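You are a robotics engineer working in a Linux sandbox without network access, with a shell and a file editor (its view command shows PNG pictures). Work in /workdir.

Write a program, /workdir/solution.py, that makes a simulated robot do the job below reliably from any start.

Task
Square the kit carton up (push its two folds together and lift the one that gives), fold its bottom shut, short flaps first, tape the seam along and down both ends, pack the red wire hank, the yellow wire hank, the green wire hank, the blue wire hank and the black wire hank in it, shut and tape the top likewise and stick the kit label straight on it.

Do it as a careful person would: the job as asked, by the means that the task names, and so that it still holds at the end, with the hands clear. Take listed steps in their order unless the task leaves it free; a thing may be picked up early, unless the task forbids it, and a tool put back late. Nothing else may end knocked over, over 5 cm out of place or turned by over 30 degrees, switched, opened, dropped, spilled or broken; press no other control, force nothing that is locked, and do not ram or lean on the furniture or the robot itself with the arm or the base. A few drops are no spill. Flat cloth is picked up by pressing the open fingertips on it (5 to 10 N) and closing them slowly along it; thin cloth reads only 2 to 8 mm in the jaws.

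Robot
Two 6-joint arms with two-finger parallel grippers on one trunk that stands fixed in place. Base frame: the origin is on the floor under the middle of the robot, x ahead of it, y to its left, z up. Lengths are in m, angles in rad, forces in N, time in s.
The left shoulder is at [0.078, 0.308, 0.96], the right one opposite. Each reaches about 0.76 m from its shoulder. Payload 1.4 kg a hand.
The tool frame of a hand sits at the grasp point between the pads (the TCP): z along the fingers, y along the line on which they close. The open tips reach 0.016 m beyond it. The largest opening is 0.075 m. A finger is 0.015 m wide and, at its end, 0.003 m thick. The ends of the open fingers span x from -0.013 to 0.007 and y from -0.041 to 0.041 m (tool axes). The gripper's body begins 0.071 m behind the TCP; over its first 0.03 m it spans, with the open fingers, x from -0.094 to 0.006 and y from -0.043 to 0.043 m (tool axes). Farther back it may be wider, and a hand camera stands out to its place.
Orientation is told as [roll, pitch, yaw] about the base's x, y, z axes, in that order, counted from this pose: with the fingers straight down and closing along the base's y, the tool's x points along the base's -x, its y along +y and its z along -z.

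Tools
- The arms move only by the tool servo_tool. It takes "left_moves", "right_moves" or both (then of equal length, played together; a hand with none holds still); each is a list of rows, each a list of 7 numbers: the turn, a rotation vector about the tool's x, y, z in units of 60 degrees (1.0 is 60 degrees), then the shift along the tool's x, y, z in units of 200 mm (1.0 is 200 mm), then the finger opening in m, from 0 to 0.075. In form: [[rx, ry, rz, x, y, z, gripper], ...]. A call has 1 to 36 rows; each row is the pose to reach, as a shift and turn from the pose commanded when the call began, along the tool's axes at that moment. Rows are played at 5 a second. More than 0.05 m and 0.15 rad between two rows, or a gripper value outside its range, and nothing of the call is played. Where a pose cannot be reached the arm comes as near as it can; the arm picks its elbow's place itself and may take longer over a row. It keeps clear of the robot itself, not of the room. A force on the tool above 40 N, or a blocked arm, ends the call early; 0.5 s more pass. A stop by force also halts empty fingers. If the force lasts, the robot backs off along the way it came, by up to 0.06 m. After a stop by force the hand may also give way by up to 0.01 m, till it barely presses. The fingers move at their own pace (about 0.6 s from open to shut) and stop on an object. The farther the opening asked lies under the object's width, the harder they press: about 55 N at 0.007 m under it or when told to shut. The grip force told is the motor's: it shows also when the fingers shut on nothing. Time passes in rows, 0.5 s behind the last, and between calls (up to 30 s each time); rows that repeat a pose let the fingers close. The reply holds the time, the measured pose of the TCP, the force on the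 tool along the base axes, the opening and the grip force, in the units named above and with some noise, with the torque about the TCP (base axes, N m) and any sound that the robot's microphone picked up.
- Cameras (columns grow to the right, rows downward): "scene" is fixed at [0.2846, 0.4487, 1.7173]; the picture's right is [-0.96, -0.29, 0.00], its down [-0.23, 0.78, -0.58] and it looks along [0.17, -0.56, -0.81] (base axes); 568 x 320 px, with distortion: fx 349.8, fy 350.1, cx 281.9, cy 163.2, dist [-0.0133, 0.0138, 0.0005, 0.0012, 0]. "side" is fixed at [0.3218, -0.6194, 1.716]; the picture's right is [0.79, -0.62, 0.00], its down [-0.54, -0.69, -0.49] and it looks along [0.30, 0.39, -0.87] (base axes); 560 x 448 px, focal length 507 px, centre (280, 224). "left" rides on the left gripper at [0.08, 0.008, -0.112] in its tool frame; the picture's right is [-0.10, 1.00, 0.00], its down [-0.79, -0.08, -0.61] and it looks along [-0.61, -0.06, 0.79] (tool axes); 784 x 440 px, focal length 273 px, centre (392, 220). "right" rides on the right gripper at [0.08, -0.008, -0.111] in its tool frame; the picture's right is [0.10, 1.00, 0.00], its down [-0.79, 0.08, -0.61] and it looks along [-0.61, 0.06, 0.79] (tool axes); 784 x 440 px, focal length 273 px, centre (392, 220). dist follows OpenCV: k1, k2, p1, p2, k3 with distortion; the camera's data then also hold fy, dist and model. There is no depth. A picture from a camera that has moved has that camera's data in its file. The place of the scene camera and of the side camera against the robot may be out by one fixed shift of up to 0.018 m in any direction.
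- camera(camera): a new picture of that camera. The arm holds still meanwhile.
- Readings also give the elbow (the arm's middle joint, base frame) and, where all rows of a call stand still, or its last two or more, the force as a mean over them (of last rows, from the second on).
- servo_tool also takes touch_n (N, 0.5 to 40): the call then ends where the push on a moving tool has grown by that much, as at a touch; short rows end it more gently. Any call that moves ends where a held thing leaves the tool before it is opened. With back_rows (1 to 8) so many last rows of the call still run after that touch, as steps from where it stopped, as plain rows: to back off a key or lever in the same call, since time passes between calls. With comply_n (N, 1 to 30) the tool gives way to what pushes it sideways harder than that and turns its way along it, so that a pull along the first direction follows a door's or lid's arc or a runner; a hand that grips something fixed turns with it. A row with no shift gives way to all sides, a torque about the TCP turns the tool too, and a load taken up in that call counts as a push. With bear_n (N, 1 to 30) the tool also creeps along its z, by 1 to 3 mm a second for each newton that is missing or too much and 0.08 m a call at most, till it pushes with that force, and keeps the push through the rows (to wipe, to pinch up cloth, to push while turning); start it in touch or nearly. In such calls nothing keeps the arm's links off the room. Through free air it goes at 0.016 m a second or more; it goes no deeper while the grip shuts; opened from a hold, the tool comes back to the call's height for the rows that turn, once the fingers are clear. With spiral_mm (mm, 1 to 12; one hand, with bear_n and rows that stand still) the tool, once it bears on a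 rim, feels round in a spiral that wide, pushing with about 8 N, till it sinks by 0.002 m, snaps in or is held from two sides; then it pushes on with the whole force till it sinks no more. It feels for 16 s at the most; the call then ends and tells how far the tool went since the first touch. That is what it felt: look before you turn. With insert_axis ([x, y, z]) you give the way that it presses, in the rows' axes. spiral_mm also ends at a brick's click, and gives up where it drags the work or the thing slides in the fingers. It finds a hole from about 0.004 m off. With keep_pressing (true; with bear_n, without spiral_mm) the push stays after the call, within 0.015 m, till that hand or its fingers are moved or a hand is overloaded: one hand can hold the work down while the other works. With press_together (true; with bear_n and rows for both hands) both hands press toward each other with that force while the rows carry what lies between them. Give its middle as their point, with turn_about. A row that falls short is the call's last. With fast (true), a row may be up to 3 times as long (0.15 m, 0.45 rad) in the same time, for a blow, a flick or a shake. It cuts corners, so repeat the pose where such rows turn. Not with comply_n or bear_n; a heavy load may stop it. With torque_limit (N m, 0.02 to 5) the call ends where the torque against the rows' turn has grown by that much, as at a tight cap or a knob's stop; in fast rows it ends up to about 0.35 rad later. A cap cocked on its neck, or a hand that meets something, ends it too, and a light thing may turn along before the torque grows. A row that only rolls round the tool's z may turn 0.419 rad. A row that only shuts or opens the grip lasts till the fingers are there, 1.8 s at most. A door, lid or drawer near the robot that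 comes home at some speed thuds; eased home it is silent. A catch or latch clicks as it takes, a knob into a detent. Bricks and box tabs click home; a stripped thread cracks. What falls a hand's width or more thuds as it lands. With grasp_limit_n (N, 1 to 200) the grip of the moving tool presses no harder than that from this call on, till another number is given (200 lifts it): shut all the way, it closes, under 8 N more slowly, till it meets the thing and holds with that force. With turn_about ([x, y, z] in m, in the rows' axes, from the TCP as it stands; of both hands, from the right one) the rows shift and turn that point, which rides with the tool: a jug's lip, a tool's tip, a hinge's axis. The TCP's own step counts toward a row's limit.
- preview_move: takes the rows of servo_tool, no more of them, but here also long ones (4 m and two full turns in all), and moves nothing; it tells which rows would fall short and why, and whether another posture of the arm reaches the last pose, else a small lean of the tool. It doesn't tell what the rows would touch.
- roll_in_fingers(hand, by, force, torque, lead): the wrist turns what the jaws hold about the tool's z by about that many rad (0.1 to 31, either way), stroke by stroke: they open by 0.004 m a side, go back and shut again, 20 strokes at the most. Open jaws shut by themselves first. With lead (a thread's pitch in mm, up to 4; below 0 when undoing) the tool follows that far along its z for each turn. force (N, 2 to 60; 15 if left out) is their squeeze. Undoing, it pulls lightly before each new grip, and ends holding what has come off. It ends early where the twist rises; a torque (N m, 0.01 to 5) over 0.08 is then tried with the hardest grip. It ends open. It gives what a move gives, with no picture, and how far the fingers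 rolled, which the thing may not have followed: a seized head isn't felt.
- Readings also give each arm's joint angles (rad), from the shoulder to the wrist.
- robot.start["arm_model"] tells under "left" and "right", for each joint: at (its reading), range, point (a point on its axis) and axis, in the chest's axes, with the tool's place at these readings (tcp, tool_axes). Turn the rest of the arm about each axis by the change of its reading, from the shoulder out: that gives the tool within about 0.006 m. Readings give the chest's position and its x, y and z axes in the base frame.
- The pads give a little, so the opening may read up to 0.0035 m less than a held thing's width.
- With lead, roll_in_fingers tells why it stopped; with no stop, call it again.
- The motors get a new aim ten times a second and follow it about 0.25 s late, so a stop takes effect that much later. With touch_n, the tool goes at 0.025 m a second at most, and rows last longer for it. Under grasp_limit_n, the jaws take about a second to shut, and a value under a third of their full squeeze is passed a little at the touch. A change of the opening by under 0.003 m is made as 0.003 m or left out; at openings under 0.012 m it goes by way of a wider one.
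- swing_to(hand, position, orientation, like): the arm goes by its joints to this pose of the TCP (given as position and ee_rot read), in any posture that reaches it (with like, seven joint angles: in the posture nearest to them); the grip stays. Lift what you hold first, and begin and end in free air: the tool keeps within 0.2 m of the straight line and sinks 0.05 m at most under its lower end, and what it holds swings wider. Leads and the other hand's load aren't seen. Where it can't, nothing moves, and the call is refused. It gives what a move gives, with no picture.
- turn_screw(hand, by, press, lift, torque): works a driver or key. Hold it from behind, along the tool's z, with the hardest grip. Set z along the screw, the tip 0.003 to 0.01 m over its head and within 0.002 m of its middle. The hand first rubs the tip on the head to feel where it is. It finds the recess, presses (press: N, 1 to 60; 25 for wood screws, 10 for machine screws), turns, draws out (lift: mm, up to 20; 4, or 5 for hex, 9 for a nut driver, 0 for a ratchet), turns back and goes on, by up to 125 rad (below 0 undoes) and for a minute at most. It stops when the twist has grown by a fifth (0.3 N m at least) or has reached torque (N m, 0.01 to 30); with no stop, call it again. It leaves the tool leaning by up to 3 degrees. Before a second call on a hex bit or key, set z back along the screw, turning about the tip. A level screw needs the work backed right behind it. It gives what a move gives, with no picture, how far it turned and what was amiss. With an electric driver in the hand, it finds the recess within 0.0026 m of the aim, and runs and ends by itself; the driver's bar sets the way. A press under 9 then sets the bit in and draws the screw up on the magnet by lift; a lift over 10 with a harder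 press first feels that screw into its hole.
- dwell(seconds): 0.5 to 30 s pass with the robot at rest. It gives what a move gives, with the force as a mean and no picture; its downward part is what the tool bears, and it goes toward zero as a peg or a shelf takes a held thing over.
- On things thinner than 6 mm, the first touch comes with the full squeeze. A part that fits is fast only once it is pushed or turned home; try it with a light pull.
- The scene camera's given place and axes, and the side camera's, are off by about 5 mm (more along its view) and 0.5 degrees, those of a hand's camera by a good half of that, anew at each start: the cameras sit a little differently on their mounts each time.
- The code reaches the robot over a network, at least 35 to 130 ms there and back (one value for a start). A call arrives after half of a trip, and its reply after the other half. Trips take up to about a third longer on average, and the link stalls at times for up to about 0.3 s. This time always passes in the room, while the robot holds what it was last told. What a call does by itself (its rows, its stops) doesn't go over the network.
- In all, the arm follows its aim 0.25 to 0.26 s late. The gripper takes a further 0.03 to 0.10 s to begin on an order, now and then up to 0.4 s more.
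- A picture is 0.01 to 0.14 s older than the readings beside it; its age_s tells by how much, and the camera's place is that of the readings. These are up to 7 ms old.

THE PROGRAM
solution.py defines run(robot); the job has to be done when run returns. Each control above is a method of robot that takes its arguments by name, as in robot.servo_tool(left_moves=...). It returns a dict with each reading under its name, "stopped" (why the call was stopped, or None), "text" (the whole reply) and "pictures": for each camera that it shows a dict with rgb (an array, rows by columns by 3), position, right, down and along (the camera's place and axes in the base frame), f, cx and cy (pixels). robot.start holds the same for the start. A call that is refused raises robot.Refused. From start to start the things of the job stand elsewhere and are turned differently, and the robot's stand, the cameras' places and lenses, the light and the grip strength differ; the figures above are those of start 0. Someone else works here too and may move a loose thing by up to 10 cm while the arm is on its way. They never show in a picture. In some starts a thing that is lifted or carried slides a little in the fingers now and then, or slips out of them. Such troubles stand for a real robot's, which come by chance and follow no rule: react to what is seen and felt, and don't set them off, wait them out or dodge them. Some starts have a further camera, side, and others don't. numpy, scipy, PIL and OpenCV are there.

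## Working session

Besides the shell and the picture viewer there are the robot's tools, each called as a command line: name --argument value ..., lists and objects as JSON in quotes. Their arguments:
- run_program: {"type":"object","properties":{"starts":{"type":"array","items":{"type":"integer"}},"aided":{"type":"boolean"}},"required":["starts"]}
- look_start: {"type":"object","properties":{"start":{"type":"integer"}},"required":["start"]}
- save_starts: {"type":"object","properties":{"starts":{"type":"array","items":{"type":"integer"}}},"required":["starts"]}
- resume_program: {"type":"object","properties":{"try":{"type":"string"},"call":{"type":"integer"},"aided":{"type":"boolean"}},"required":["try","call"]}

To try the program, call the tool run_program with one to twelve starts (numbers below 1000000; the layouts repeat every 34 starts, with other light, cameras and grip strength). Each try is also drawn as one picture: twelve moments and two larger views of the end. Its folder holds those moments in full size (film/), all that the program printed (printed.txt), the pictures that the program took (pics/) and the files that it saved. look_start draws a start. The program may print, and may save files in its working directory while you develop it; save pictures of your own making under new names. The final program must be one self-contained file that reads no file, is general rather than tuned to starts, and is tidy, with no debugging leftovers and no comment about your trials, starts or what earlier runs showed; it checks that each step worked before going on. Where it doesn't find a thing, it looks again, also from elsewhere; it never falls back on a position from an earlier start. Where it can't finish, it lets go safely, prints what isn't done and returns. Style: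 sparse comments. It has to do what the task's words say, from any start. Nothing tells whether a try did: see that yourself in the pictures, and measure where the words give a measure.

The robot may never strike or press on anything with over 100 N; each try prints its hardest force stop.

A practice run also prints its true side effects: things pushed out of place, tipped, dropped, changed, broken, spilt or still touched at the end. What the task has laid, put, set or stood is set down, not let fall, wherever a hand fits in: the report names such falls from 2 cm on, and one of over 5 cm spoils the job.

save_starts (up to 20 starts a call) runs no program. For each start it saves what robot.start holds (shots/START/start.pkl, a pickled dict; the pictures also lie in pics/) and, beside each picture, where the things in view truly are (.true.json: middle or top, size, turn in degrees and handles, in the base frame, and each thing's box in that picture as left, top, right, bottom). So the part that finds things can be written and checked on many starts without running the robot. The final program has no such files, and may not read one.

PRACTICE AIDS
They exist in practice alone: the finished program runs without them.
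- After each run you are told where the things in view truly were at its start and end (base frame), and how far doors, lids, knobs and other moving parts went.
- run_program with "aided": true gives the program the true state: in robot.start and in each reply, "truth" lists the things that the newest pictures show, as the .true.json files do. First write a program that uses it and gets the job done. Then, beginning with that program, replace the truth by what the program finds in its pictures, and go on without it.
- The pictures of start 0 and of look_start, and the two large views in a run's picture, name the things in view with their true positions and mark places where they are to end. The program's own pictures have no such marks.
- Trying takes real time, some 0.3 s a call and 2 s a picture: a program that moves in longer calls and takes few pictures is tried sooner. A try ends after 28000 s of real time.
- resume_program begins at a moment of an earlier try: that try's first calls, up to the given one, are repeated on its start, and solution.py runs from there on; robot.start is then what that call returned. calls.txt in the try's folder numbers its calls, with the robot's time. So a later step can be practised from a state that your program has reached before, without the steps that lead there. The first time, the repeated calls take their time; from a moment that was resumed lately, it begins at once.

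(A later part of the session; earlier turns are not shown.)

```bash
cd /workdir; sed -n 1,420p src/job.py
```

```text
from itertools import product
from see import *

TIP = vec(-0.003, 0, 0.016)
SAFE = 0.96
ROLLER, GRIP = vec(0.105, -0.062, 0.028), vec(-0.095, -0.026, 0.026)
GUN_HAND = tool_axes(leaning(X, 40), y=Y)
SURVEY = {'left': [(-0.5, 0.5, 1.1, 1.3, 0.1, -0.7), (0, 0.4, 1.6, 1.3, 0.7, 0.3), (-0.8, -0.2, 2.1, 0.5, -0.3, 0.8),
                   (-0.3, 0.6, 1.2, 1.2, 0.4, 1.5), (-0.8, 0.1, 1.8, 1.2, -0.4, 1.7)],
          'right': [(0.3, 0.6, 1.2, 1.3, -0.1, 0.2), (0.4, 0.1, 1.9, 1.1, 0.2, 1), (-0.4, -0.1, 2, 1.4, -0.8, 1.9),
                    (0.2, 0.5, 1.6, 1.2, -0.9, -0.1), (0.5, 0, 1.9, 0.4, 0.4, -1.1)]}


def tip(p, R, g=None, push=None, finger=0):
    """Waypoint with the fingertips' middle at p, or the tip of the finger on that side of the tool's y."""
    return p - R @ (TIP + finger * (g or 0) / 2 * Y), R, g, push


def tip_of(hand, finger=0):
    return hand.pos + hand.rot @ (TIP + finger * hand.opening / 2 * Y)


def hand_points(g):
    """Points on the fingers, the gripper's body and the camera, in tool axes."""
    fingers = [(x, side * (g / 2 + 0.003 + 0.028 * k), 0.016 - 0.08 * k) for k in np.linspace(0, 1, 7) for side in (-1, 1)
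               for x in np.linspace(0.006, -0.012 - 0.07 * k, 3)]
    body = [(x, y, z) for x in (-0.094, -0.044, 0.006) for y in (-0.043, 0, 0.043) for z in (-0.071, -0.1, -0.19)]
    camera = [(x, y, z) for x, z in ((0.035, -0.115), (0.065, -0.113), (0.097, -0.099), (0.112, -0.118)) for y in (-0.025, 0.025)]
    return np.array(fingers + body + camera)


def facing(toward, lean):
    """The hand leaning that way, its fingers closing across it."""
    return tool_axes(leaning(toward, lean), x=-toward)


def flat_at(middle, angle):
    return Carton('lying', middle, angle, walls=2, give=(0.5, 0.1, 0.1))


def rim(half, angle=0.0, shift=0 * X):
    """Points round a level rectangle."""
    steps = np.linspace(-1, 1, 15)
    return (np.array([(a * half[0], b * half[1], 0) for a in steps for b in steps if max(abs(a), abs(b)) == 1]) + shift) @ turn(Z, -angle)


def short_of(value, wanted):
    return np.maximum(wanted - value, 0)


def range_from(hand, p):
    return np.linalg.norm((p - hand.arm.base)[..., :2], axis=-1)


class Job:
    def __init__(self, rig):
        self.rig, self.eyes = rig, Eyes(rig)
        self.left, self.right = self.hands = rig.hands

    def home(self, hand):
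        return vec(0.3, 0.3 * hand.sign, 1.0), DOWN, None

    def survey(self):
        rig, eyes = self.rig, self.eyes
        shots = [(name, picture, 0) for name, picture in rig.robot.start['pictures'].items()]
        for k in range(5):
            rig.travel({h: [(*h.arm.tcp(vec(*SURVEY[h.side][k])), 0)] for h in self.hands}, hold=2)
            shots += [eyes.shoot(side) for side in SIDES]
        rig.travel({h: [self.home(h)] for h in self.hands})
        shots += [eyes.shoot(name) for name in eyes.fixed]
        print('survey', eyes.survey(shots))

    def best_place(self, outline, wish, limits):
        """The place near wish where the outline keeps clear of gun, feeder and leaflet, and the limits are least passed."""
        places = GRID[near(wish, 0.16)][::2] + TABLE * Z
        room = clearance(places[:, None] + outline, self.eyes.fixtures()).min(1)
        return places[np.argmin(np.linalg.norm((places - wish)[:, :2], axis=1) + 8 * (short_of(room, 0.02) + limits(places)))]

    def plan(self):
        """Choose where to open the carton, where to fold and fill it (bench) and where to tape it (spot)."""
        front, R = self.eyes.front, self.right
        outline = np.vstack([rim((0.115, 0.17)), rim((0.03, 0.02), 0, -0.22 * Y), rim((0.115, 0.03), 0, 0.22 * Y + 0.06 * Z)])
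        self.opening_place = self.best_place(outline, vec(0.45, -0.23, 0), lambda p: short_of(p[:, 0], front + 0.09) + short_of(p[:, 1], -0.28))
        outline = np.array([0.125 * az(a) for a in np.arange(32) * np.pi / 16])
        self.bench = self.best_place(outline, vec(0.4, -0.13, 0), lambda p: short_of(p[:, 0], front + 0.1))
        outline = np.vstack([rim((0.11, 0.08)), rim((0.04, 0.03), 0, 0.135 * X)])
        self.spot = self.best_place(outline, vec(0.44, -0.14, 0), lambda p: short_of(p[:, 0], front + 0.1) + short_of(range_from(R, p), 0.39))
        print('plan', self.opening_place, self.bench, self.spot)

    def work_area(self):
        flat = self.eyes.carton
        turning = wrap(-np.pi / 2 - flat.state[2])
        swept = [block(flat.origin + k * (self.opening_place - flat.origin), SAFE, az(flat.state[2] + k * turning), (0.175, 0.12))
                 for k in np.linspace(0, 1, 6)]
        return swept + [block(self.opening_place + 0.02 * Y, SAFE, X, (0.125, 0.19)),
                        block(self.bench, SAFE, radius=0.13), block(self.spot, SAFE, radius=0.12)]

    def hank_grip(self, hand, p, blocks):
        """The hand's pose across a hank at p that keeps clearest of the blocks; None if out of reach."""
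        options, points = [], hand_points(OPEN)
        for lean in (0, 12, 24, 36, 44):
            for angle in rad(np.arange(-105, 106, 15)):
                toward = turn(Z, angle) @ hand.arm.outward(p)
                at, R = tip(at_height(p, TABLE + 0.005 + 0.008 * np.sin(rad(lean))) + 0.0001 * lean * toward, facing(toward, lean))[:2]
                if min(hand.arm.ik(at + up * Z, R)[1] for up in (0, 0.08)) > 0.04:
                    room = min(clearance(at + points @ R.T, blocks).min(), 0.025)
                    options.append((room - 0.003 * abs(angle) - 0.0002 * lean, at, R))
        return max(options, key=lambda o: o[0])[1:] if options else None

    def over(self, hand, p, R, g, height):
        """Rise to that height and go on to above p."""
        way = [(at_height(hand.p, height), None, None)] if hand.p[2] < height - 0.01 else []
        self.rig.travel({hand: way + [(at_height(p, height), R, g)]})

    def take_hank(self, hand, colour, height):
        rig, eyes = self.rig, self.eyes
        for _ in range(6):
            seen = eyes.hanks[colour]
            p, R = self.hank_grip(hand, seen, eyes.blocks(colour))
            self.over(hand, p, R, OPEN, height)
            rig.go(hand, p + 0.07 * Z)
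            rig.settle(hand)
            if not eyes.see_hank(colour, [hand.side, *eyes.fixed]):
                raise Failed(f'the {colour} hank is not to be seen')
            print('hank moved', eyes.hanks[colour] - seen)
            if norm(eyes.hanks[colour] - seen) > 0.02:
                continue
            p = p + (eyes.hanks[colour] - seen) * LEVEL
            rig.go(hand, p + 0.03 * Z, step=0.02)
            rig.settle(hand)
            rig.go(hand, p, step=0.012)
            rig.go(hand, g=0, hold=3)
            rig.go(hand, p + 0.04 * Z)
            if 0.03 < hand.opening < 0.066:
                return
            rig.go(hand, p, step=0.02)
            rig.go(hand, g=OPEN, hold=2)
        raise Failed(f'the {colour} hank cannot be gripped')

    def parking_place(self, hand, colour, area):
        eyes, L = self.eyes, self.left
        places = GRID[::2, ::2].reshape(-1, 3) + HANK_Z * Z
        x, y = places.T[:2]
        lacks = (short_of(clearance(places, area), 0.04) + short_of(x, eyes.front + 0.04) + short_of(eyes.side - 0.04, y)
                 + short_of(0.6, range_from(hand, places)) + short_of(0.6, range_from(L, places)) + short_of(range_from(L, places), 0.25))
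        crowding = short_of(clearance(places, eyes.blocks(colour)), 0.065)
        return places[np.argmin(30 * lacks + 10 * crowding + np.linalg.norm(places - eyes.hanks[colour], axis=1) + 2 * short_of(0.45, range_from(L, places)))]

    def clear_hanks(self):
        """Lay the hanks that are in the carton's way, or far off, where the left hand has them near."""
        rig, eyes, L, area = self.rig, self.eyes, self.left, self.work_area()
        for colour in sorted(COLOURS, key=lambda c: -eyes.hanks[c][1]):
            p = eyes.hanks[colour]
            if clearance(p, area) > 0.03 and range_from(L, p) < 0.62:
                continue
            hand = L if range_from(L, p) < max(0.62, range_from(self.right, p)) else self.right
            other = self.hands[hand is L]
            if norm(other.p - self.home(other)[0]) > 0.02:
                self.over(other, *self.home(other), 0.9)
            self.take_hank(hand, colour, 0.87)
            place = self.parking_place(hand, colour, area)
            p, R = self.hank_grip(hand, place, eyes.blocks(colour))
            self.over(hand, p, R, None, 0.87)
            rig.go(hand, p + 0.03 * Z)
            rig.settle(hand)
            rig.go(hand, p + 0.002 * Z, step=0.012)
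            rig.go(hand, g=OPEN, hold=2)
            rig.go(hand, p + 0.07 * Z)
            eyes.hanks[colour] = place
            eyes.see_hank(colour, [hand.side])
            print('parked', colour, place, eyes.hanks[colour])

    def gaze(self, hand, p, distance=0.27):
        """Waypoint from which the hand's camera has p in plain view."""
        R = facing(hand.arm.outward(p), 35)
        return p - distance * R[:, 2], R, 0

    def place_flat(self):
        """Slide the flat carton, under one or two fingertips, to where both hands can squeeze it."""
        rig, eyes, L, R = self.rig, self.eyes, self.left, self.right
        for _ in range(9):
            start, angle = eyes.carton.origin, eyes.carton.state[2]
            turning, off = wrap(-np.pi / 2 - angle), self.opening_place - start
            if abs(turning) < rad(8) and norm(off) < 0.02:
                return
            hands = self.hands if range_from(L, start + 0.085 * Y) < 0.65 else [R]
            share = min(1, rad(50) / abs(turning)) if len(hands) > 1 else 0
            turning *= share
            end = self.opening_place if share == 1 else self.best_place(
                np.vstack([rim((0.175, 0.12), angle + k * turning) for k in (0.5, 1)]), self.opening_place, lambda p: 0)

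            def touch(hand, k):
                p = start + k * (end - start) + 0.008 * Z + 0.09 * (len(hands) - 1) * hand.sign * az(np.pi / 2 + (k - 0.5) * turning)
                return p, facing(hand.arm.outward(p), 40), 0
            rig.travel({h: [(at_height(h.p, max(h.p[2], 0.9)), None, None), tip(touch(h, 0)[0] + 0.1 * Z, *touch(h, 0)[1:])] for h in hands})
            self.land({h: touch(h, 0) for h in hands})
            beyond = {h: 0.1 + 0.011 / max(norm(touch(h, 1)[0] - touch(h, 0)[0]), 0.01) for h in hands}
            rig.move({h: [tip(*touch(h, k), -8 * Z) for k in np.linspace(0, 1 + beyond[h], 7)] for h in hands}, step=0.012, hold=2)
            rig.move({h: [(h.p + 0.03 * Z, None, None)] for h in hands}, step=0.015)
            rig.travel({h: [self.gaze(h, end + 0.06 * h.sign * Y)] for h in hands})
            eyes.see_carton(flat_at(end, angle + turning), [h.side for h in hands] + eyes.fixed, rad([0, -25, 25]))
        raise Failed('the flat carton cannot be slid into place')

    def land(self, goals):
        """Lower the fingertips till they bear on what lies at about these points."""
        self.rig.move({h: [tip(p + 0.02 * Z, R, g)] for h, (p, R, g) in goals.items()})
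        depth = {h: 0.002 for h in goals}
        while depth:
            self.rig.move({h: [tip(goals[h][0] - d * Z, *goals[h][1:])] for h, d in depth.items()}, step=0.004)
            depth = {h: d + 0.005 for h, d in depth.items() if h.pos[2] - h.p[2] < 0.006 and d < 0.014}

    def square_up(self):
        for g in (0.011, 0.008, 0.014, 0.011, 0.005, 0.016):
            self.place_flat()
            if self.squeeze_open(g):
                return
            self.eyes.see_carton(self.eyes.carton, ['left', 'right', 'scene'])
        raise Failed('the carton does not open')

    def squeeze_open(self, g):
        """Push the folds together and lift the raised one. The rear finger on the table sets the height of the other."""
        rig, L, R = self.rig, self.left, self.right
        for _ in range(3):
            c, u, v = self.eyes.carton.origin, *self.eyes.carton.axes.T[:2]
            stop = tool_axes(leaning(u, 23) + 0.2 * v, y=-u) @ turn(Z, -0.1)
            ram = tool_axes(leaning(-u, 25) + 0.2 * v, y=-u) @ turn(Z, 0.1)
            a, b = c - 0.186 * u, c + (0.186 + g / 2) * u + 0.003 * Z
            rig.travel({L: [tip(a + 0.1 * Z, stop, 0)], R: [tip(b + 0.1 * Z, ram, g)]})
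            self.eyes.see_carton(flat_at(c, heading(u)), ['left', 'right', 'scene'])
            if norm(self.eyes.carton.origin - c) + 0.17 * norm(self.eyes.carton.axes[:, 0] - u) < 0.007:
                break
        self.land({L: (a, stop, 0), R: (b, ram, g)})
        low, l0, r0 = L.pos[2], L.pos, R.pos

        def span():
            return (tip_of(R, 1) - tip_of(L)) @ u
        for _ in range(8):
            before = span()
            l0 = l0 + u * ((L.pos - l0) @ u + np.clip(before - 0.335, 0.006, 0.02))
            rig.move({L: [(l0, stop, 0, 4 * u - 3 * Z)], R: [(r0, ram, g, -4 * Z)]}, step=0.008)
            if before - span() < 0.003 and span() < 0.348:
                break
        l0, r0, corner = at_height(L.pos, low), at_height(R.pos, r0[2]), tip_of(R, 1)

        def anchor(force):
            return l0, stop, 0, force * u - 6 * Z

        def lift(angle, force):
            return r0 + WIDE * (np.cos(rad(angle)) * u + np.sin(rad(angle)) * Z - u), ram, g, -force * u
        rig.move({L: [anchor(8)], R: [(r0, ram, g, -8 * u - 4 * Z)]})
        flat = span()
        for force, angle in ((15, 0), (20, 2), (21, 6), (20, 10), (14, 18), (8, 27)):
            rig.move({L: [anchor(force)], R: [lift(angle, force)]})
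            print('span', flat, span())
            if span() < flat - 0.016 and angle < 3:
                break
        if angle > 20 and span() < flat - 0.011:
            rig.move({L: [anchor(2)] * 7, R: [lift(40, 4)] + [lift(a, 1) for a in (55, 70, 85, 70, 55, 42)]})
            self.break_creases(u, corner - WIDE * u, l0 + stop @ TIP, stop)
            return True
        rig.move({L: [anchor(5), anchor(0)], R: [lift(min(angle, 5), 5), lift(0, 0)]}, step=0.015)
        rig.move({L: [(l0 - 0.008 * u + 0.01 * Z, stop, 0), (l0 - 0.015 * u + 0.1 * Z, stop, 0)],
                  R: [(r0 + 0.012 * u + 0.004 * Z, ram, g), (r0 + 0.025 * u + 0.1 * Z, ram, g)]}, step=0.015)
        return False

    def break_creases(self, u, hinge, fold, stop):
        """Lay the tube over the other way, so that it springs back to square."""
        rig, L, R = self.rig, self.left, self.right
        v = cross(Z, u)

        def cap(angle, back=0.044, up=0.0, lean=30, push=None):
            corner = at_height(hinge, TABLE + 2 * BOARD) + WIDE * (np.cos(rad(angle)) * u + np.sin(rad(angle)) * Z)
            return tip(corner - back * u + up * Z, tool_axes(leaning(-u, lean) + 0.2 * v, y=-u), 0.05, push, 1)
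        stop = turn(v, -rad(14)) @ stop
        rig.move({L: [tip(fold, stop, 0, -5 * Z)], R: [(R.p + 0.03 * u, None, None), cap(40, -0.01, 0.04), cap(40, 0.006, 0.035)]})
        rig.settle(R)
        rig.move({R: [cap(28, 0.02)]}, step=0.02)
        rig.move({R: [cap(32, 0.055), cap(42, 0.058), cap(55, 0.056), cap(70, 0.052), cap(85, 0.046, push=-2 * u),
                      cap(97, push=-2 * u - 5 * Z), cap(99, push=-13 * Z)]}, step=0.02)
        rig.move({L: [tip(fold - back * u + up * Z, stop) for back, up in ((0.02, 0.015), (0.1, 0.16), (0.2, 0.2))]})
        rig.move({R: [cap(a, lean=lean, push=-f * Z) for a, lean, f in ((110, 25, 9), (120, 15, 6), (130, 3, 3), (138, 3, 3))]}, step=0.02)
        rig.call('dwell', seconds=8)
        rig.move({R: [cap(a, lean=3, push=-3 * Z) for a in (130, 115, 100, 93)] + [cap(90, up=0.05, lean=3)]}, step=0.02)
        self.eyes.carton = Carton('lying', hinge - LONG / 2 * u, heading(u), give=(15, 3, 3))

    def stand_up(self):
        """Take the lying tube by its upper near flap and set it down on its other end."""
        rig, R = self.rig, self.right
        rig.move({R: [(R.p + 0.05 * Z, None, None)]})
        self.eyes.see_carton(self.eyes.carton, ['left', 'right', 'scene'])
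        tube = self.eyes.carton
        u, v = tube.axes.T[:2]
        level = tool_axes(v, x=u)

        def pitch(angle):
            return turn(u, -rad(angle)) @ level
        grip = tube.origin + (0.02 + WIDE / 2 * np.cos(tube.state[3])) * u - 0.1 * v + 0.158 * Z
        back = -0.05 * pitch(30)[:, 2]
        rig.move({R: [(grip + back + 0.08 * Z, pitch(60), 0.05), (grip + back, pitch(30), 0.05)]})
        rig.settle(R)
        rig.go(R, grip)
        rig.go(R, g=0, hold=4)
        top = self.bench + vec(0.07, -0.02, 0.22)
        hang = turn(Z, -heading(v)) @ pitch(90)
        rig.move({R: [(grip + 0.06 * Z, pitch(45), 0), (top + vec(-0.09, 0, 0.06), hang, 0)]}, hold=2)
        rig.move({R: [(top + vec(-0.035, 0, 0.025), hang, 0), (top, hang, 0)]}, step=0.01)
        rig.go(R, g=0.04, hold=3)
        rig.go(R, top + 0.06 * Z)
        self.eyes.carton = Carton('inverted', self.bench, -np.pi / 2)

    def hinge_height(self):
        return TABLE + HIGH + (FLAP - 0.003 if self.eyes.carton.rest == 'inverted' else 0)

    def finger_on_flap(self, hand, c, across, half, angle, force=0.0, out=0.0, up=0.0):
        inward = -hand.sign * across
        along = Z * np.cos(rad(angle)) + inward * np.sin(rad(angle))
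        normal = inward * np.cos(rad(angle)) - Z * np.sin(rad(angle))
        ahead = cross(across, Z)
        R = tool_axes(leaning(inward, np.interp(angle, (93, 120, 153), (32, 18, 6))) + 0.28 * ahead, x=-ahead)
        return tip(c - (half + out) * inward + 0.052 * along - 0.005 * normal + up * Z, R, 0, force * normal)

    def fold_pair(self, long, most):
        """Fold two opposite flaps in, one with each hand."""
        rig, box = self.rig, self.eyes.carton

        def on(hand, *args, **more):
            c = at_height(box.origin, self.hinge_height() + BOARD * long)
            return self.finger_on_flap(hand, c, cross(Z, box.along()) if long else box.along(Y), (WIDE if long else LONG) / 2, *args, **more)
        rig.travel({h: [(at_height(h.p, max(h.p[2], self.hinge_height() + 0.12)), None, None), on(h, 0, out=0.04, up=0.08)] for h in self.hands})
        self.eyes.see_carton(box, ['left', 'right', 'scene'])
        rig.move({h: [on(h, 0, out=0.03, up=0.07), on(h, 0, out=0.02)] for h in self.hands})
        rig.settle(*self.hands)
        angles = {h: 0 for h in self.hands}
        for _ in range(9):
            free = [h for h in self.hands if norm(h.pos - h.p) < 0.026 and angles[h] < most]
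            if not free:
                break
            sweeps = {h: np.linspace(angles[h], min(angles[h] + most / 4, most), 4) for h in free}
            rig.move({h: [on(h, a, min(a / 3, 6.5 if long else 5)) for a in sweep] for h, sweep in sweeps.items()}, step=0.012)
            angles.update({h: sweep[-1] for h, sweep in sweeps.items()})
        return on

    def fold_short(self):
        on = self.fold_pair(False, 153)
        self.rig.call('dwell', seconds=2)
        self.rig.move({h: [on(h, 125), on(h, 100), on(h, 70, up=0.04)] for h in self.hands}, step=0.012)
        self.eyes.carton.state[[4, 6]] = rad(87)

    def turn_box(self):
        """Take the box by its far long flap and turn it so that its seam points ahead."""
        rig, L, R, box = self.rig, self.left, self.right, self.eyes.carton
        rig.move({L: [(L.p + 0.04 * Z, None, None), (vec(0.36, 0.15, 1.02), None, None)], R: [(R.p + 0.06 * Z, None, None)]})
        self.eyes.see_carton(box, ['right', 'scene'])
        along = box.along(Y)
        grip = at_height(box.origin, self.hinge_height() + 0.056) + (WIDE / 2 + 0.002) * cross(along, Z)
        hold = facing(along, 20)
        seam = turn(Z, -rad(14 if box.sealed else 21)) @ R.arm.outward(self.spot)
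        end = at_height(self.spot, grip[2]) + (WIDE / 2 + 0.002) * cross(seam, Z)
        rig.move({R: [(grip + 0.06 * Z, hold, 0.05), (grip, None, None)]})
        rig.go(R, g=0, hold=4)
        rig.move({R: [(grip + 0.008 * Z, None, None), (end + 0.008 * Z, facing(seam, 20), None), (end, None, None)]})
        rig.go(R, g=0.04, hold=3)
        rig.go(R, end + 0.05 * Z)
        box.state[:3] = *self.spot[:2], heading(seam)

    def lid(self):
        """Middle of the shut flaps' top, the seam's direction and the one to its left."""
        box = self.eyes.carton
        return at_height(box.origin, self.hinge_height() + 0.005), box.along(), cross(Z, box.along())

    def bar(self, along, across, up=0.0, force=0.0, lean=55):
        """The shut left fingers, laid from the left onto the top of the box."""
        c, s, w = self.lid()
        return tip(c + along * s + across * w + (up + 0.003) * Z, tool_axes(leaning(-w, lean) + 0.3 * s, x=-s), 0, -force * Z)

    def fold_long(self):
        rig, L, R = self.rig, self.left, self.right
        self.fold_pair(True, 92)
        w = self.lid()[2]
        rig.move({L: [self.bar(-0.005, 0.025, 0.008, 2, 40), self.bar(-0.05, 0.02, 0.008, 2), self.bar(-0.055, -0.015, 0.007, 2),
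                      self.bar(-0.055, -0.015, 0, 11.5)]}, step=0.015)
        rig.move({R: [(R.p + 0.04 * Z - 0.03 * w, None, None), (R.p + 0.1 * Z - 0.12 * w, None, OPEN)]})
        self.eyes.carton.state[4:] = np.pi / 2
        self.eyes.see_carton(self.eyes.carton, ['left', 'right', 'scene'])

    def take_gun(self):
        rig, R, gun = self.rig, self.right, self.eyes.gun
        p, rot = self.rest = gun.origin + gun.axes @ GRIP, gun.axes @ GUN_HAND
        rig.travel({R: [(p + 0.14 * Z, rot, OPEN)]})
        rig.go(R, p + 0.06 * Z)
        rig.settle(R)
        rig.go(R, p, step=0.015)
        rig.go(R, g=0, hold=3)
        R.weight = 4.5, GUN_HAND.T @ (vec(-0.005, -0.01, 0.026) - GRIP)
        rig.go(R, p + 0.2 * Z)

    def put_gun_back(self):
        rig, R = self.rig, self.right
        p, rot = self.rest
        rig.travel({R: [(p + 0.24 * Z, rot, None), (p + 0.12 * Z, rot, None)]})
        rig.go(R, p + 0.02 * Z)
        rig.settle(R)
        rig.go(R, p - 0.002 * Z, step=0.005)
        R.weight = None
        rig.go(R, p, hold=2)
        rig.go(R, g=0.06, hold=3)
        rig.go(R, p + 0.12 * Z)

    def tape(self):
        """Stick the end on the far wall, roll up it, along the seam and down the near wall, and tip the blade in."""
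        rig, L, R = self.rig, self.left, self.right
        c, s, w = self.lid()
        trim = 0 * X

        def at(along, up, tilt, down=0, ahead=0):
            e1, e2 = leaning(s, tilt), leaning(s, tilt + 90)
            G, force = np.column_stack([e1, e2, cross(e1, e2)]), ahead * s - down * Z
            lever = G @ (ROLLER - GRIP)
            return c + trim + along * s + (0.012 + up) * Z - lever, G @ GUN_HAND, None, np.r_[force, cross(lever, force)]
```

```bash
cd /workdir; sed -n 420,900p src/job.py
```

```text
        def roller():
            return R.pos + R.rot @ GUN_HAND.T @ (ROLLER - GRIP) - c - 0.012 * Z

        def roll(*poses, **options):
            nonlocal trim
            rig.move({R: [at(*pose) for pose in poses]}, **{'step': 0.008, **options})
            print('roller', roller() @ s, roller() @ w, roller()[2])
            trim = np.clip(trim @ w - 0.5 * roller() @ w, -0.012, 0.012) * w

        def brace(force):
            rig.go(L, push=force * s - 11 * Z)
        rig.travel({R: [at(0.13, 0.02, 28)]})
        rig.move({R: [at(0.13, -0.06, 17)]}, step=0.02)
        rig.settle(R)
        brace(4)
        held = L.pos
        roll((0.112, -0.06, 17), (0.112, -0.06, 17, 0, -5), step=0.006, hold=3)
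        roll((0.112, -0.025, 20, -2, -5), (0.112, -0.018, 21, -2), (0.115, 0.012, 25), (0.09, 0.012, 25))
        roll((0.085, 0, 25, 7, -1), (0.06, 0, 27, 7, -2))
        roll((0.03, 0, 30, 7, -2))
        shift = (L.pos - held) @ s * s
        self.eyes.carton.state[:2] += shift[:2]
        c = c + shift
        rig.move({L: [self.bar(-0.055, -0.015, 0.022), self.bar(-0.06, 0.05, 0.022), self.bar(-0.06, 0.05, 0.004), self.bar(-0.06, 0.05, 0, 12)]}, step=0.015)
        roll((-0.025, 0, 38, 7, -2))
        roll((-0.075, 0, 46, 7, -2))
        roll((-0.095, 0, 49, 4, -2), (-0.127, 0.002, 50, 0, -2))
        edge = -0.127
        while roller() @ s > -0.121 and edge > -0.15:
            edge -= 0.007
            roll((edge, 0.002, 50, 0, -2))
        brace(-3)
        roll((edge + 0.003, -0.03, 50, 2, -1), (-0.112, -0.036, 50, 2, 1), (-0.112, -0.04, 50, 1, 5), (-0.112, -0.078, 50, 2, 5))
        roll((-0.112, -0.078, 38, 0, 4), swing=0.04, hold=2)
        rig.move({R: [at(-0.135, -0.072, 38), at(-0.135, 0.03, 30)]}, step=0.02)
        rig.move({L: [self.bar(-0.06, 0.05, 0.025), self.bar(-0.06, 0.18, 0.12, lean=35)]})

    def tip_over(self):
        """Hang the box between two fingertips, so that it swings onto its far end wall, and set it down."""
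        rig, eyes = self.rig, self.eyes

        def through(*steps, **options):
            def pose(h, middle, gap=0.0, squeeze=0.0):
                inward = -h.sign * across
                R = tool_axes(leaning(inward, 44) + 0.35 * ahead, x=-ahead)
                return tip(middle - (WIDE / 2 + 0.004 + gap) * inward, R, 0, squeeze * inward)
            rig.move({h: [pose(h, *step) for step in steps] for h in self.hands}, **options)
        c, ahead, across = self.lid()
        through((c - 0.06 * ahead + 0.05 * Z, 0.06))
        eyes.see_carton(eyes.carton, ['left', 'right', 'scene'])
        c, ahead, across = self.lid()
        start = at_height(c, TABLE + 0.102) - 0.06 * ahead
        end = at_height(c, TABLE + 0.158) + max(-0.025, eyes.front + 0.1 - c[0]) * ahead
        through((start, 0.02))
        rig.settle(*self.hands)
        through((start,), (start, 0, 8), step=0.006, hold=2)
        through((start + 0.05 * Z + 0.015 * ahead, 0, 8), (start + 0.09 * Z + 0.025 * ahead, 0, 8),
                (start + 0.122 * Z + 0.025 * ahead, 0, 8), (end + 0.06 * Z + 0.015 * ahead, 0, 8), step=0.012, hold=3)
        through((end + 0.02 * Z + 0.015 * ahead, 0, 8), (end, 0, 8), step=0.008)
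        through((end, 0, 1), (end, 0.025), (end + 0.09 * Z, 0.06), step=0.015)
        eyes.carton = Carton('on end', end, heading(across), sealed=True, give=(2, 4, 4))

    def set_upright(self):
        """Take the box that lies on its end wall by the upper flap and stand it on its bottom."""
        rig, L, R = self.rig, self.left, self.right
        self.eyes.see_carton(self.eyes.carton, ['left', 'right', 'scene'])
        box = self.eyes.carton
        u, v = -box.axes.T[:2]
        level = tool_axes(v * np.cos(rad(10)) - u * np.sin(rad(10)), x=u)

        def pitch(angle):
            return turn(u, -rad(angle)) @ level
        grip = at_height(box.origin, TABLE + 0.205) + 0.01 * u - 0.097 * v
        back = -0.05 * pitch(25)[:, 2]
        rig.travel({L: [self.home(L)], R: [(grip + back + 0.06 * u + 0.04 * Z, pitch(40), 0.05)]})
        rig.go(R, grip + back, pitch(25))
        rig.settle(R)
        rig.go(R, grip)
        rig.go(R, g=0, hold=4)
        out = L.arm.outward(self.bench)
        top = at_height(self.bench, TABLE + 0.147) + 0.102 * out
        hang = turn(Z, heading(out) - heading(v)) @ pitch(90)
        rig.move({R: [(grip + 0.05 * Z + 0.03 * v, pitch(45), 0), (grip + 0.04 * Z + 0.08 * v, pitch(80), 0), (top + 0.08 * Z, hang, 0)]})
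        rig.go(R, top, step=0.01)
        rig.go(R, g=0.04, hold=3)
        rig.go(R, top + 0.06 * Z)
        self.eyes.carton = Carton('upright', self.bench, heading(out), sealed=True, give=(2, 6, 6))

    def put_in(self, along, across, height):
        """Lower the held hank into the box, the hand's camera astride a long flap."""
        rig, L, box = self.rig, self.left, self.eyes.carton
        side = np.sign(across) * cross(Z, box.along(box.origin - L.arm.base))
        self.over(L, box.origin, tool_axes(leaning(box.along(box.origin - L.arm.base), 20), x=side), None, 1.0)
        self.eyes.see_carton(box, ['right', 'left', 'scene'])
        out = box.along(box.origin - L.arm.base)
        side = np.sign(across) * cross(Z, out)
        slot = at_height(box.origin, TABLE + height) + along * out + abs(across) * side
        for lean in range(12 * (along > 0), 36, 2):
            R = tool_axes(leaning(out, lean) + (0.03 if abs(across) > 0.03 else -0.18) * side, x=side)
            if L.arm.ik(*tip(slot, R)[:2])[1] > 0.05:
                break
        entry = np.clip(0.09 * np.tan(rad(lean)) - along, -0.01, 0.025) * out
        way = [tip(at_height(slot, TABLE + z) + k * entry - back * side, R)
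               for z, k, back in ((0.19, 1, 0.025), (0.14, 1, 0.022), (0.095, 1, 0.003), (0.06, 1, 0), (height, 0, 0))]
        rig.move({L: way[:1]}, step=0.015)
        rig.move({L: way[1:]}, step=0.012)
        held = L.opening > 0.03
        rig.go(L, g=min(L.opening + 0.012, OPEN), hold=2)
        rig.move({L: way[3::-1]}, step=0.02)
        return held

    def pack(self):
        rig, eyes, L, R = self.rig, self.eyes, self.left, self.right
        rig.travel({R: [(R.p + 0.04 * Z, None, None), self.gaze(R, eyes.carton.origin - 0.08 * Y + 0.08 * Z, 0.3)]})
        eyes.see_carton(eyes.carton, ['left', 'right', 'scene'])
        for colour, slot in zip(COLOURS, ((-0.027, 0.038, 0.035), (-0.027, -0.038, 0.035), (0.03, 0.038, 0.035), (0.03, -0.038, 0.035), (0, 0.02, 0.052))):
            self.take_hank(L, colour, SAFE)
            self.put_in(*slot)
            del eyes.hanks[colour]

    def label_grip(self):
        """The hand, and its turn against the label, that best pinch the label's end and lay it along the seam."""
        label, (c, seam, _) = self.eyes.label, self.lid()
        end = at_height(label.origin, LABEL_Z) - 0.034 * label.axes[:, 0]
        blocks, points, options = self.eyes.carton.blocks() + label.blocks()[:1], hand_points(0.026), []
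        points = points[points[:, 2] < -0.02]
        for hand, roll, pitch, skew in product(self.hands, (1, -1), (15, 25, 35, 45), (-30, -15, 0, 15, 30)):
            def hold(axis, least=0, roll=roll, pitch=pitch, skew=skew):
                toward = turn(Z, rad(skew)) @ axis
                return tool_axes(leaning(toward, 90 - max(pitch, least)), x=roll * cross(Z, toward))
            p, R = tip(end, hold(label.axes[:, 0]))[:2]
            poses = [(p, R), (p - 0.03 * R[:, 2], R), (p + 0.06 * Z, R)]
            poses += [tip(c - back * seam + up * Z, hold(seam, 30))[:2] for back, up in ((0.03, 0.005), (0.07, 0.02), (0.03, 0.08))]
            margin, room = min(hand.arm.ik(*pose)[1] for pose in poses), clearance(p + points @ R.T, blocks).min()
            options.append((pitch + abs(skew) / 2 + 200 * short_of(margin, 0.15) + 3000 * short_of(room, 0.018), hand, hold, end))
        return min(options, key=lambda o: o[0])

    def take_label(self):
        rig, eyes = self.rig, self.eyes
        rig.travel({h: [(at_height(h.p, max(h.p[2], SAFE)), None, None), self.gaze(h, at_height(eyes.label.origin if h is self.left else eyes.carton.origin, 0.82))] for h in self.hands})
        eyes.see_carton(eyes.carton, ['left', 'right', 'scene'])
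        was = eyes.label.state.copy()
        views = eyes.look('left', 'right', 'scene')
        eyes.label.search(views, step=0.012).refine(views)
        print('label', was, eyes.label.state, eyes.label.support, eyes.label.misfit(views))
        cost, hand, hold, end = self.label_grip()
        print(cost, hand.side, hold.__defaults__)
        other, R = self.hands[hand is self.left], hold(eyes.label.axes[:, 0])
        self.held = hand.side, hold.__defaults__
        rig.travel({other: [self.gaze(other, vec(0.45, 0.15 * other.sign, 0.84))]})
        rig.travel({hand: [tip(end - 0.03 * R[:, 2] + 0.12 * Z, R, 0.026)]})
        rig.move({hand: [tip(end - 0.03 * R[:, 2], R)]}, step=0.02)
        rig.settle(hand)
        rig.move({hand: [tip(end, R)]}, step=0.008)
        rig.go(hand, g=0, hold=3)
        rig.move({hand: [tip(end + 0.02 * Z + 0.003 * R[:, 2] * LEVEL, R)]}, step=0.008)
        rig.move({hand: [tip(end + 0.05 * Z + 0.01 * R[:, 2] * LEVEL, R)]}, step=0.008)
        rig.move({hand: [tip(end + 0.11 * Z, R)]}, step=0.012)

    def lay_label(self):
        rig = self.rig
        hand, (_, roll, pitch, skew) = getattr(rig, self.held[0]), self.held[1]
        other = self.hands[hand is self.left]
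        c, s, w = self.lid()
        c = c - 0.033 * w
        toward = turn(Z, rad(skew)) @ s
        R = tool_axes(leaning(toward, 58), x=roll * cross(Z, toward))
        hanging = 0.08 * turn(cross(Z, toward), rad(34)) @ s

        def held(up, back=0.0, g=None):
            return tip(c - (0.035 + back) * s + min(-up / hanging[2], 1) ** 2 * (0.08 * s - hanging * LEVEL) + up * Z, R, g)

        def finger(up, force=0.0):
            return tip(c + 0.075 * s + (0.033 + (0.04 + up) * other.sign) * w + (up + 0.003) * Z, facing(-other.sign * w, 30), 0, -force * Z)
        rig.travel({hand: [held(0.11)]})
        rig.travel({other: [finger(0.1)]})
        rig.move({hand: [held(0.07)], other: [finger(0.015)]}, step=0.015)
        rig.move({other: [finger(0), finger(0, 10)]}, step=0.008)
        rig.settle(hand)
        rig.move({hand: [held(up) for up in (0.045, 0.035, 0.025, 0.015, 0.009)]}, step=0.006)
        rig.move({hand: [held(0.011, 0, 0.014)]}, hold=2)
        rig.move({hand: [held(0.011, 0.012)]}, step=0.004)
        rig.move({hand: [held(0.013, 0.03)]}, step=0.005)
        rig.move({hand: [held(0.03, 0.05)]}, step=0.005)
        rig.move({hand: [held(0.1, 0.08)]})
        rig.move({other: [finger(0.015), finger(0.1)]})
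```

```bash
cd /workdir; sed -n 1,280p src/see.py
```

```text
from motion import *

LONG, WIDE, HIGH, FLAP, BOARD = 0.2, 0.14, 0.091, 0.071, 0.0036
HANK_Z, LABEL_Z = TABLE + 0.011, TABLE + 0.075
COLOURS = 'red', 'yellow', 'green', 'blue', 'black'
BACKLASH = 0.002
HAND_SPREAD = np.r_[[0.0025] * 3, [0.005] * 3, rad([0.45, 0.5, 0.5, 3, 3, 3]), [0.003] * 3]
FIXED_SPREAD = np.repeat([0.009, 0.008], 3)
CELL = 0.005
GRID = np.stack(np.meshgrid(np.arange(0.1, 0.9, CELL), np.arange(-0.8, 0.45, CELL), [0], indexing='ij'), -1)[:, :, 0]
CORNERS = np.array([(a, b, c) for a in (-1, 1) for b in (-1, 1) for c in (-1, 1)])


def disc(r):
    return cv2.getStructuringElement(cv2.MORPH_ELLIPSE, (2 * r + 1, 2 * r + 1))


def morph(mask, how, r):
    return cv2.morphologyEx(mask.astype('u1'), how, disc(r)) > 0


def blur(a, sigma):
    return cv2.GaussianBlur(a.astype('f4'), (0, 0), sigma)


def fit(misses, x, scale, rounds=2):
    """Least squares that gives little weight to misses over scale; x counts in spreads from the guess."""
    for _ in range(rounds):
        r, step = misses(x), 0 * x
        J = np.column_stack([misses(x + 0.001 * e) - r for e in np.eye(len(x))]) * 1000
        for _ in range(6):
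            weighed = J.T / (1 + ((r + J @ step) / scale) ** 2)
            step = -np.linalg.solve(weighed @ J + np.eye(len(x)), weighed @ r + x)
        x = x + step
    return x, np.abs(misses(x))


def mount(side):
    """Place and axes of a hand's camera in its tool frame."""
    s = SIDES[side]
    return vec(0.0803, 0.0078 * s, -0.1113), tool_axes(vec(-0.6093, -0.0597 * s, 0.7906), x=vec(-0.0995 * s, 0.995, 0))


class View:
    """One picture: where its camera stood, and its pixels sorted by colour against the bare table's."""

    def __init__(self, name, picture, tint=None, lag=0):
        self.name = name
        self.told = vec(*picture['position']), np.array([picture[k] for k in ('right', 'down', 'along')], float).T
        self.at, self.axes = self.told
        if name in SIDES:
            place, axes = mount(name)
            R = self.axes @ axes.T
            self.q = Arm(name).ik(self.at - R @ place, R)[0] - lag
        self.f = vec(picture['f'], picture.get('fy', picture['f']))
        self.centre = vec(picture['cx'], picture['cy']) - 0.5
        self.dist = vec(*picture.get('dist', np.zeros(5)))
        self.size = vec(*picture['rgb'].shape[1::-1])
        rgb = blur(picture['rgb'], 0.8)
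        logs = np.log(rgb + 4)
        pixels = np.dstack([logs[..., 0] - logs[..., 1], logs[..., 2] - logs[..., 1], rgb[..., 1]])
        self.tint = self.table_tint(pixels) if tint is None else tint
        r, b, v = pixels[..., 0] - self.tint[0], pixels[..., 1] - self.tint[1], pixels[..., 2] / self.tint[2]
        self.bright = v
        self.close = self.at[2] < TABLE + 0.25
        self.masks = m = {
            'red': (r > 0.45) & (b > -0.75 * r), 'yellow': (b < -0.55) & (r < -0.36 * b),
            'green': (r < -0.35) & (b < 0.1), 'blue': (b > 0.35) & (r < -0.15),
            'black': (v < (0.15 if self.close else 0.36)) & (np.hypot(r, b - 0.1) < 0.3),
            'tape': (b < -0.6) & (r > -0.3 * b) & (r < -b),
            'bare': (np.hypot(r, b) < 0.09) & (v > 0.4),
            'white': (np.hypot(r, b - 0.14) < 0.08) & (v > 0.7),
            'slate': (np.hypot(r + 0.14, b - 0.3) < 0.12) & (v > 0.2) & (v < 0.7)}
        m['card'] = (r > 0.1) & (r < 0.42) & (b < -0.1) & (b > -0.65) & (v > 0.1) | m['tape']

    def table_tint(self, pixels):
        uv = self.project(GRID[48:112, 60:230].reshape(-1, 3) + TABLE * Z)
        found = self.sample(pixels, uv[self.inside(uv)])
        found = found[found[:, 2] > 0.7 * np.percentile(found[:, 2], 90)]
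        tint = found[np.argmax([(np.abs(found - c)[:, :2].max(1) < 0.03).sum() for c in found[::40]]) * 40]
        for _ in range(3):
            tint = np.median(found[np.abs(found - tint)[:, :2].max(1) < 0.06], 0)
        return tint

    def place(self, fix):
        """fix: the camera's shift and turn on its mount, then its arm's errors."""
        if self.name in SIDES:
            p, R = Arm(self.name, fix[6:]).tcp(self.q)
            place, axes = mount(self.name)
            self.at, self.axes = p + R @ (place + fix[:3]), R @ exp_rot(fix[3:6]) @ axes
        else:
            self.at, self.axes = self.told[0] + fix[:3], exp_rot(fix[3:6]) @ self.told[1]
        return self

    def depth(self, points):
        return (points - self.at) @ self.axes[:, 2]

    def project(self, points):
        d = (points - self.at) @ self.axes
        xy = d[..., :2] / np.maximum(d[..., 2:], 0.005)
        if self.dist.any():
            k1, k2, p1, p2, k3 = self.dist
            x, y = xy[..., :1], xy[..., 1:]
            r = np.minimum(x * x + y * y, 2)
            xy = xy * (1 + k1 * r + k2 * r * r + k3 * r ** 3 + 2 * p1 * y + 2 * p2 * x) + r * (p2, p1)
        return xy * self.f + self.centre

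    def on_level(self, uv, z):
        xy = (uv - self.centre) / self.f
        if self.dist.any():
            xy = cv2.undistortPoints(xy.reshape(1, 1, 2), np.eye(3), self.dist).ravel()
        ray = self.axes @ np.r_[xy, 1]
        return self.at + ray * (z - self.at[2]) / min(ray[2], -1e-3)

    def inside(self, uv, margin=1):
        return ((uv >= margin) & (uv <= self.size - 1 - margin)).all(-1)

    def sample(self, image, uv):
        i = np.clip(np.round(uv), 0, self.size - 1).astype(int)
        return image[i[..., 1], i[..., 0]]

    def shows(self, mask, points):
        uv = self.project(points)
        return self.sample(self.masks[mask], uv) & self.inside(uv)

    def plain(self):
        """The cells of the table that look bare and even."""
        cells = GRID + TABLE * Z
        shade = self.sample(self.bright, self.project(cells))
        return morph(self.shows('bare', cells), cv2.MORPH_ERODE, 3) & (cv2.erode(shade, disc(3)) > 0.86 * cv2.dilate(shade, disc(3)))

    def hanks(self, colour, z=HANK_Z):
        """Pixel and place of each coil of that colour that lies free and in full view."""
        labels, stats, middles = cv2.connectedComponentsWithStats(morph(self.masks[colour], cv2.MORPH_CLOSE, 1).astype('u1'))[1:]
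        patch = np.stack(np.meshgrid(*[np.linspace(-0.05, 0.05, 101)] * 2, [0]), -1)[:, :, 0]
        found = []
        for i in np.flatnonzero(stats[1:, 4] > 30) + 1:
            p = self.on_level(middles[i], z)
            ray = p - self.at
            if not (0.1 < p[0] < 0.9 and -0.8 < p[1] < 0.6 and -ray[2] > 0.4 * norm(ray)
                    and 0.025 < stats[i, 2:4].max() * self.depth(p) / self.f[0] < 0.16):
                continue
            uv = self.project(p + patch)
            body = morph(self.sample(labels, uv) == i, cv2.MORPH_OPEN, 1)
            body = morph(morph(body, cv2.MORPH_CLOSE, 4), cv2.MORPH_OPEN, 3).astype('u1')
            if body.sum() < 400:
                continue
            body = cv2.fillConvexPoly(body, cv2.convexHull(cv2.findNonZero(body)), 1) > 0
            ring = uv[morph(body, cv2.MORPH_DILATE, 9) & ~morph(body, cv2.MORPH_DILATE, 4)]
            lit = (self.sample(self.bright, ring) > (0.12 if self.close else 0.28)) & self.inside(ring)
            free = lit.mean() > 0.8 if self.close else lit.mean() > 0.93 and self.sample(self.masks['bare'], ring).mean() > 0.5
            if 1100 < body.sum() < 5000 and free:
                p = p + patch[body].mean(0)
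                found.append((self.project(p), p))
        return found


def brick(middle, half, axes=np.eye(3)):
    return middle + (CORNERS * half) @ axes


def block(centre, top, along=X, half=(0, 0), radius=0.0):
    """What stands on the table, roughly: a box with rounded corners."""
    return vec(*centre[:2]), top, along[:2], vec(*half), radius


def clearance(points, blocks):
    """Each point's distance from the nearest block (below 0: within)."""
    def distance(d):
        return np.linalg.norm(np.maximum(d, 0), axis=-1) + np.minimum(d.max(-1), 0)
    least = np.ones(points.shape[:-1])
    for centre, top, along, half, radius in blocks:
        side = distance(np.abs((points[..., :2] - centre) @ np.array([along, (-along[1], along[0])]).T) - half) - radius
        least = np.minimum(least, distance(np.stack([side, points[..., 2] - top], -1)))
    return least


class Model:
    """Convex parts of one colour. state: x, y, heading, then what else of its shape is fitted."""
    colour, behind, spread = 'card', None, ()

    def __init__(self, *state):
        self.state = vec(*state)

    def parts(self, state):
        return [part @ turn(Z, -state[2]) + at_height(state, TABLE) for part in self.shape(state[3:])]

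    @property
    def origin(self):
        return at_height(self.state, TABLE)

    @property
    def axes(self):
        return turn(Z, self.state[2])

    def along(self, toward=X):
        """Its long axis, the way round that points toward that direction."""
        return self.axes[:, 0] * (1 if self.axes[:, 0] @ toward >= 0 else -1)

    def masks(self, view):
        own = view.masks[self.colour]
        return own, ~own & (view.bright > 0.3)

    def outline(self, view, reach):
        """Points on the outline (as pairs of corners and a share), their normals, and that edge in the picture."""
        parts = self.parts(self.state)
        corners = np.vstack(parts)
        uv, first, hulls, marks = view.project(corners), 0, [], []
        for part in parts:
            a = first + cv2.convexHull(uv[first:first + len(part)].astype('f4'), returnPoints=False).ravel()
            b = np.roll(a, -1)
            first += len(part)
            if view.depth(part).min() > 0.02:
                length = np.hypot(*(uv[b] - uv[a]).T) + 1e-9
                normals = (uv[b] - uv[a])[:, ::-1] * (1, -1) / length[:, None]
                hulls.append((normals, (normals * uv[a]).sum(1)))
                for i, j, n, count in zip(a, b, normals, np.minimum(np.round(length / 7), 14).astype(int)):
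                    marks += [(i, j, (k + 0.5) / count, *n) for k in range(count)]
        marks = np.array(marks).reshape(-1, 5)
        uv, normals = view.project(between(corners, marks)), marks[:, 3:]
        seen = view.inside(uv, 3)
        for sides, offsets in hulls:
            seen &= ((uv + 0.3 * normals) @ sides.T > offsets).any(1)
        marks, uv = marks[seen], uv[seen]
        steps = np.arange(-reach - 2, reach + 3.6, 0.5)
        line = uv[:, None] + steps[:, None] * marks[:, None, 3:]
        own, behind = (view.sample(mask, line) & view.inside(line) for mask in self.masks(view))
        edge = own[:, :-11] & own[:, 2:-9] & own[:, 4:-7] & ~own[:, 5:-6] & behind[:, 9:-2] & behind[:, 11:]
        nearest = np.where(edge, np.abs(steps[4:-7]), 1e3).argmin(1)
        found = line[np.arange(len(line)), nearest + 4] + 0.25 * marks[:, 3:]
        return marks[edge.any(1)], found[edge.any(1)]

    def cover(self, views):
        """A function of the state: its own colour less the background within the outline, in shares of all seen."""
        maps = []
        for view in views:
            own, behind = self.masks(view)
            maps.append(cv2.resize(own.astype('f4') - behind, None, fx=0.5, fy=0.5, interpolation=cv2.INTER_AREA))
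        sizes = None

        def score(state):
            nonlocal sizes
            parts, sums = self.parts(state), []
            for view, values in zip(views, maps):
                canvas = np.zeros(values.shape, 'u1')
                for part in parts:
                    uv = np.clip(view.project(part) * 4 - 2, -3e4, 3e4).astype('i4')
                    cv2.fillConvexPoly(canvas, cv2.convexHull(uv), 1, cv2.LINE_8, 3)
                sums.append(cv2.mean(values, canvas)[0] * cv2.countNonZero(canvas))
            if sizes is None:
                sizes = vec(*[(v.f[0] / max(norm(self.origin - v.at), 0.3)) ** 2 / 4 for v in views])
            return float((sums / sizes).mean())
        return score

    def search(self, views, turns=(0,), step=0.03):
        """Slide and turn the model till it covers most of its colour."""
        score, results = self.cover(views), []
        moves = np.eye(3, len(self.state)) * vec(1, 1, 9)[:, None]

        def climb(state, sizes):
            best = score(state)
            for size in sizes:
                for _ in range(6):
                    value, k = max((score(state + size * m), k) for k, m in enumerate([*moves, *-moves]))
                    if value <= best:
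                        break
                    best, state = value, state + size * [*moves, *-moves][k]
            return best, state
        for angle in turns:
            results.append(climb(self.state + angle * moves[2] / 9, (step, step / 2)))
        self.score, self.state = climb(max(results, key=lambda r: r[0])[1], (step / 4, step / 8))
        return self

    def refine(self, views, reaches=(8, 4, 2)):
        """Fit the outline to the pictures' edges."""
        guess, spread = self.state, np.r_[0.03, 0.03, 0.2, self.spread]
        for reach in reaches:
            edges = [(view, *self.outline(view, reach)) for view in views]

            def misses(x):
```

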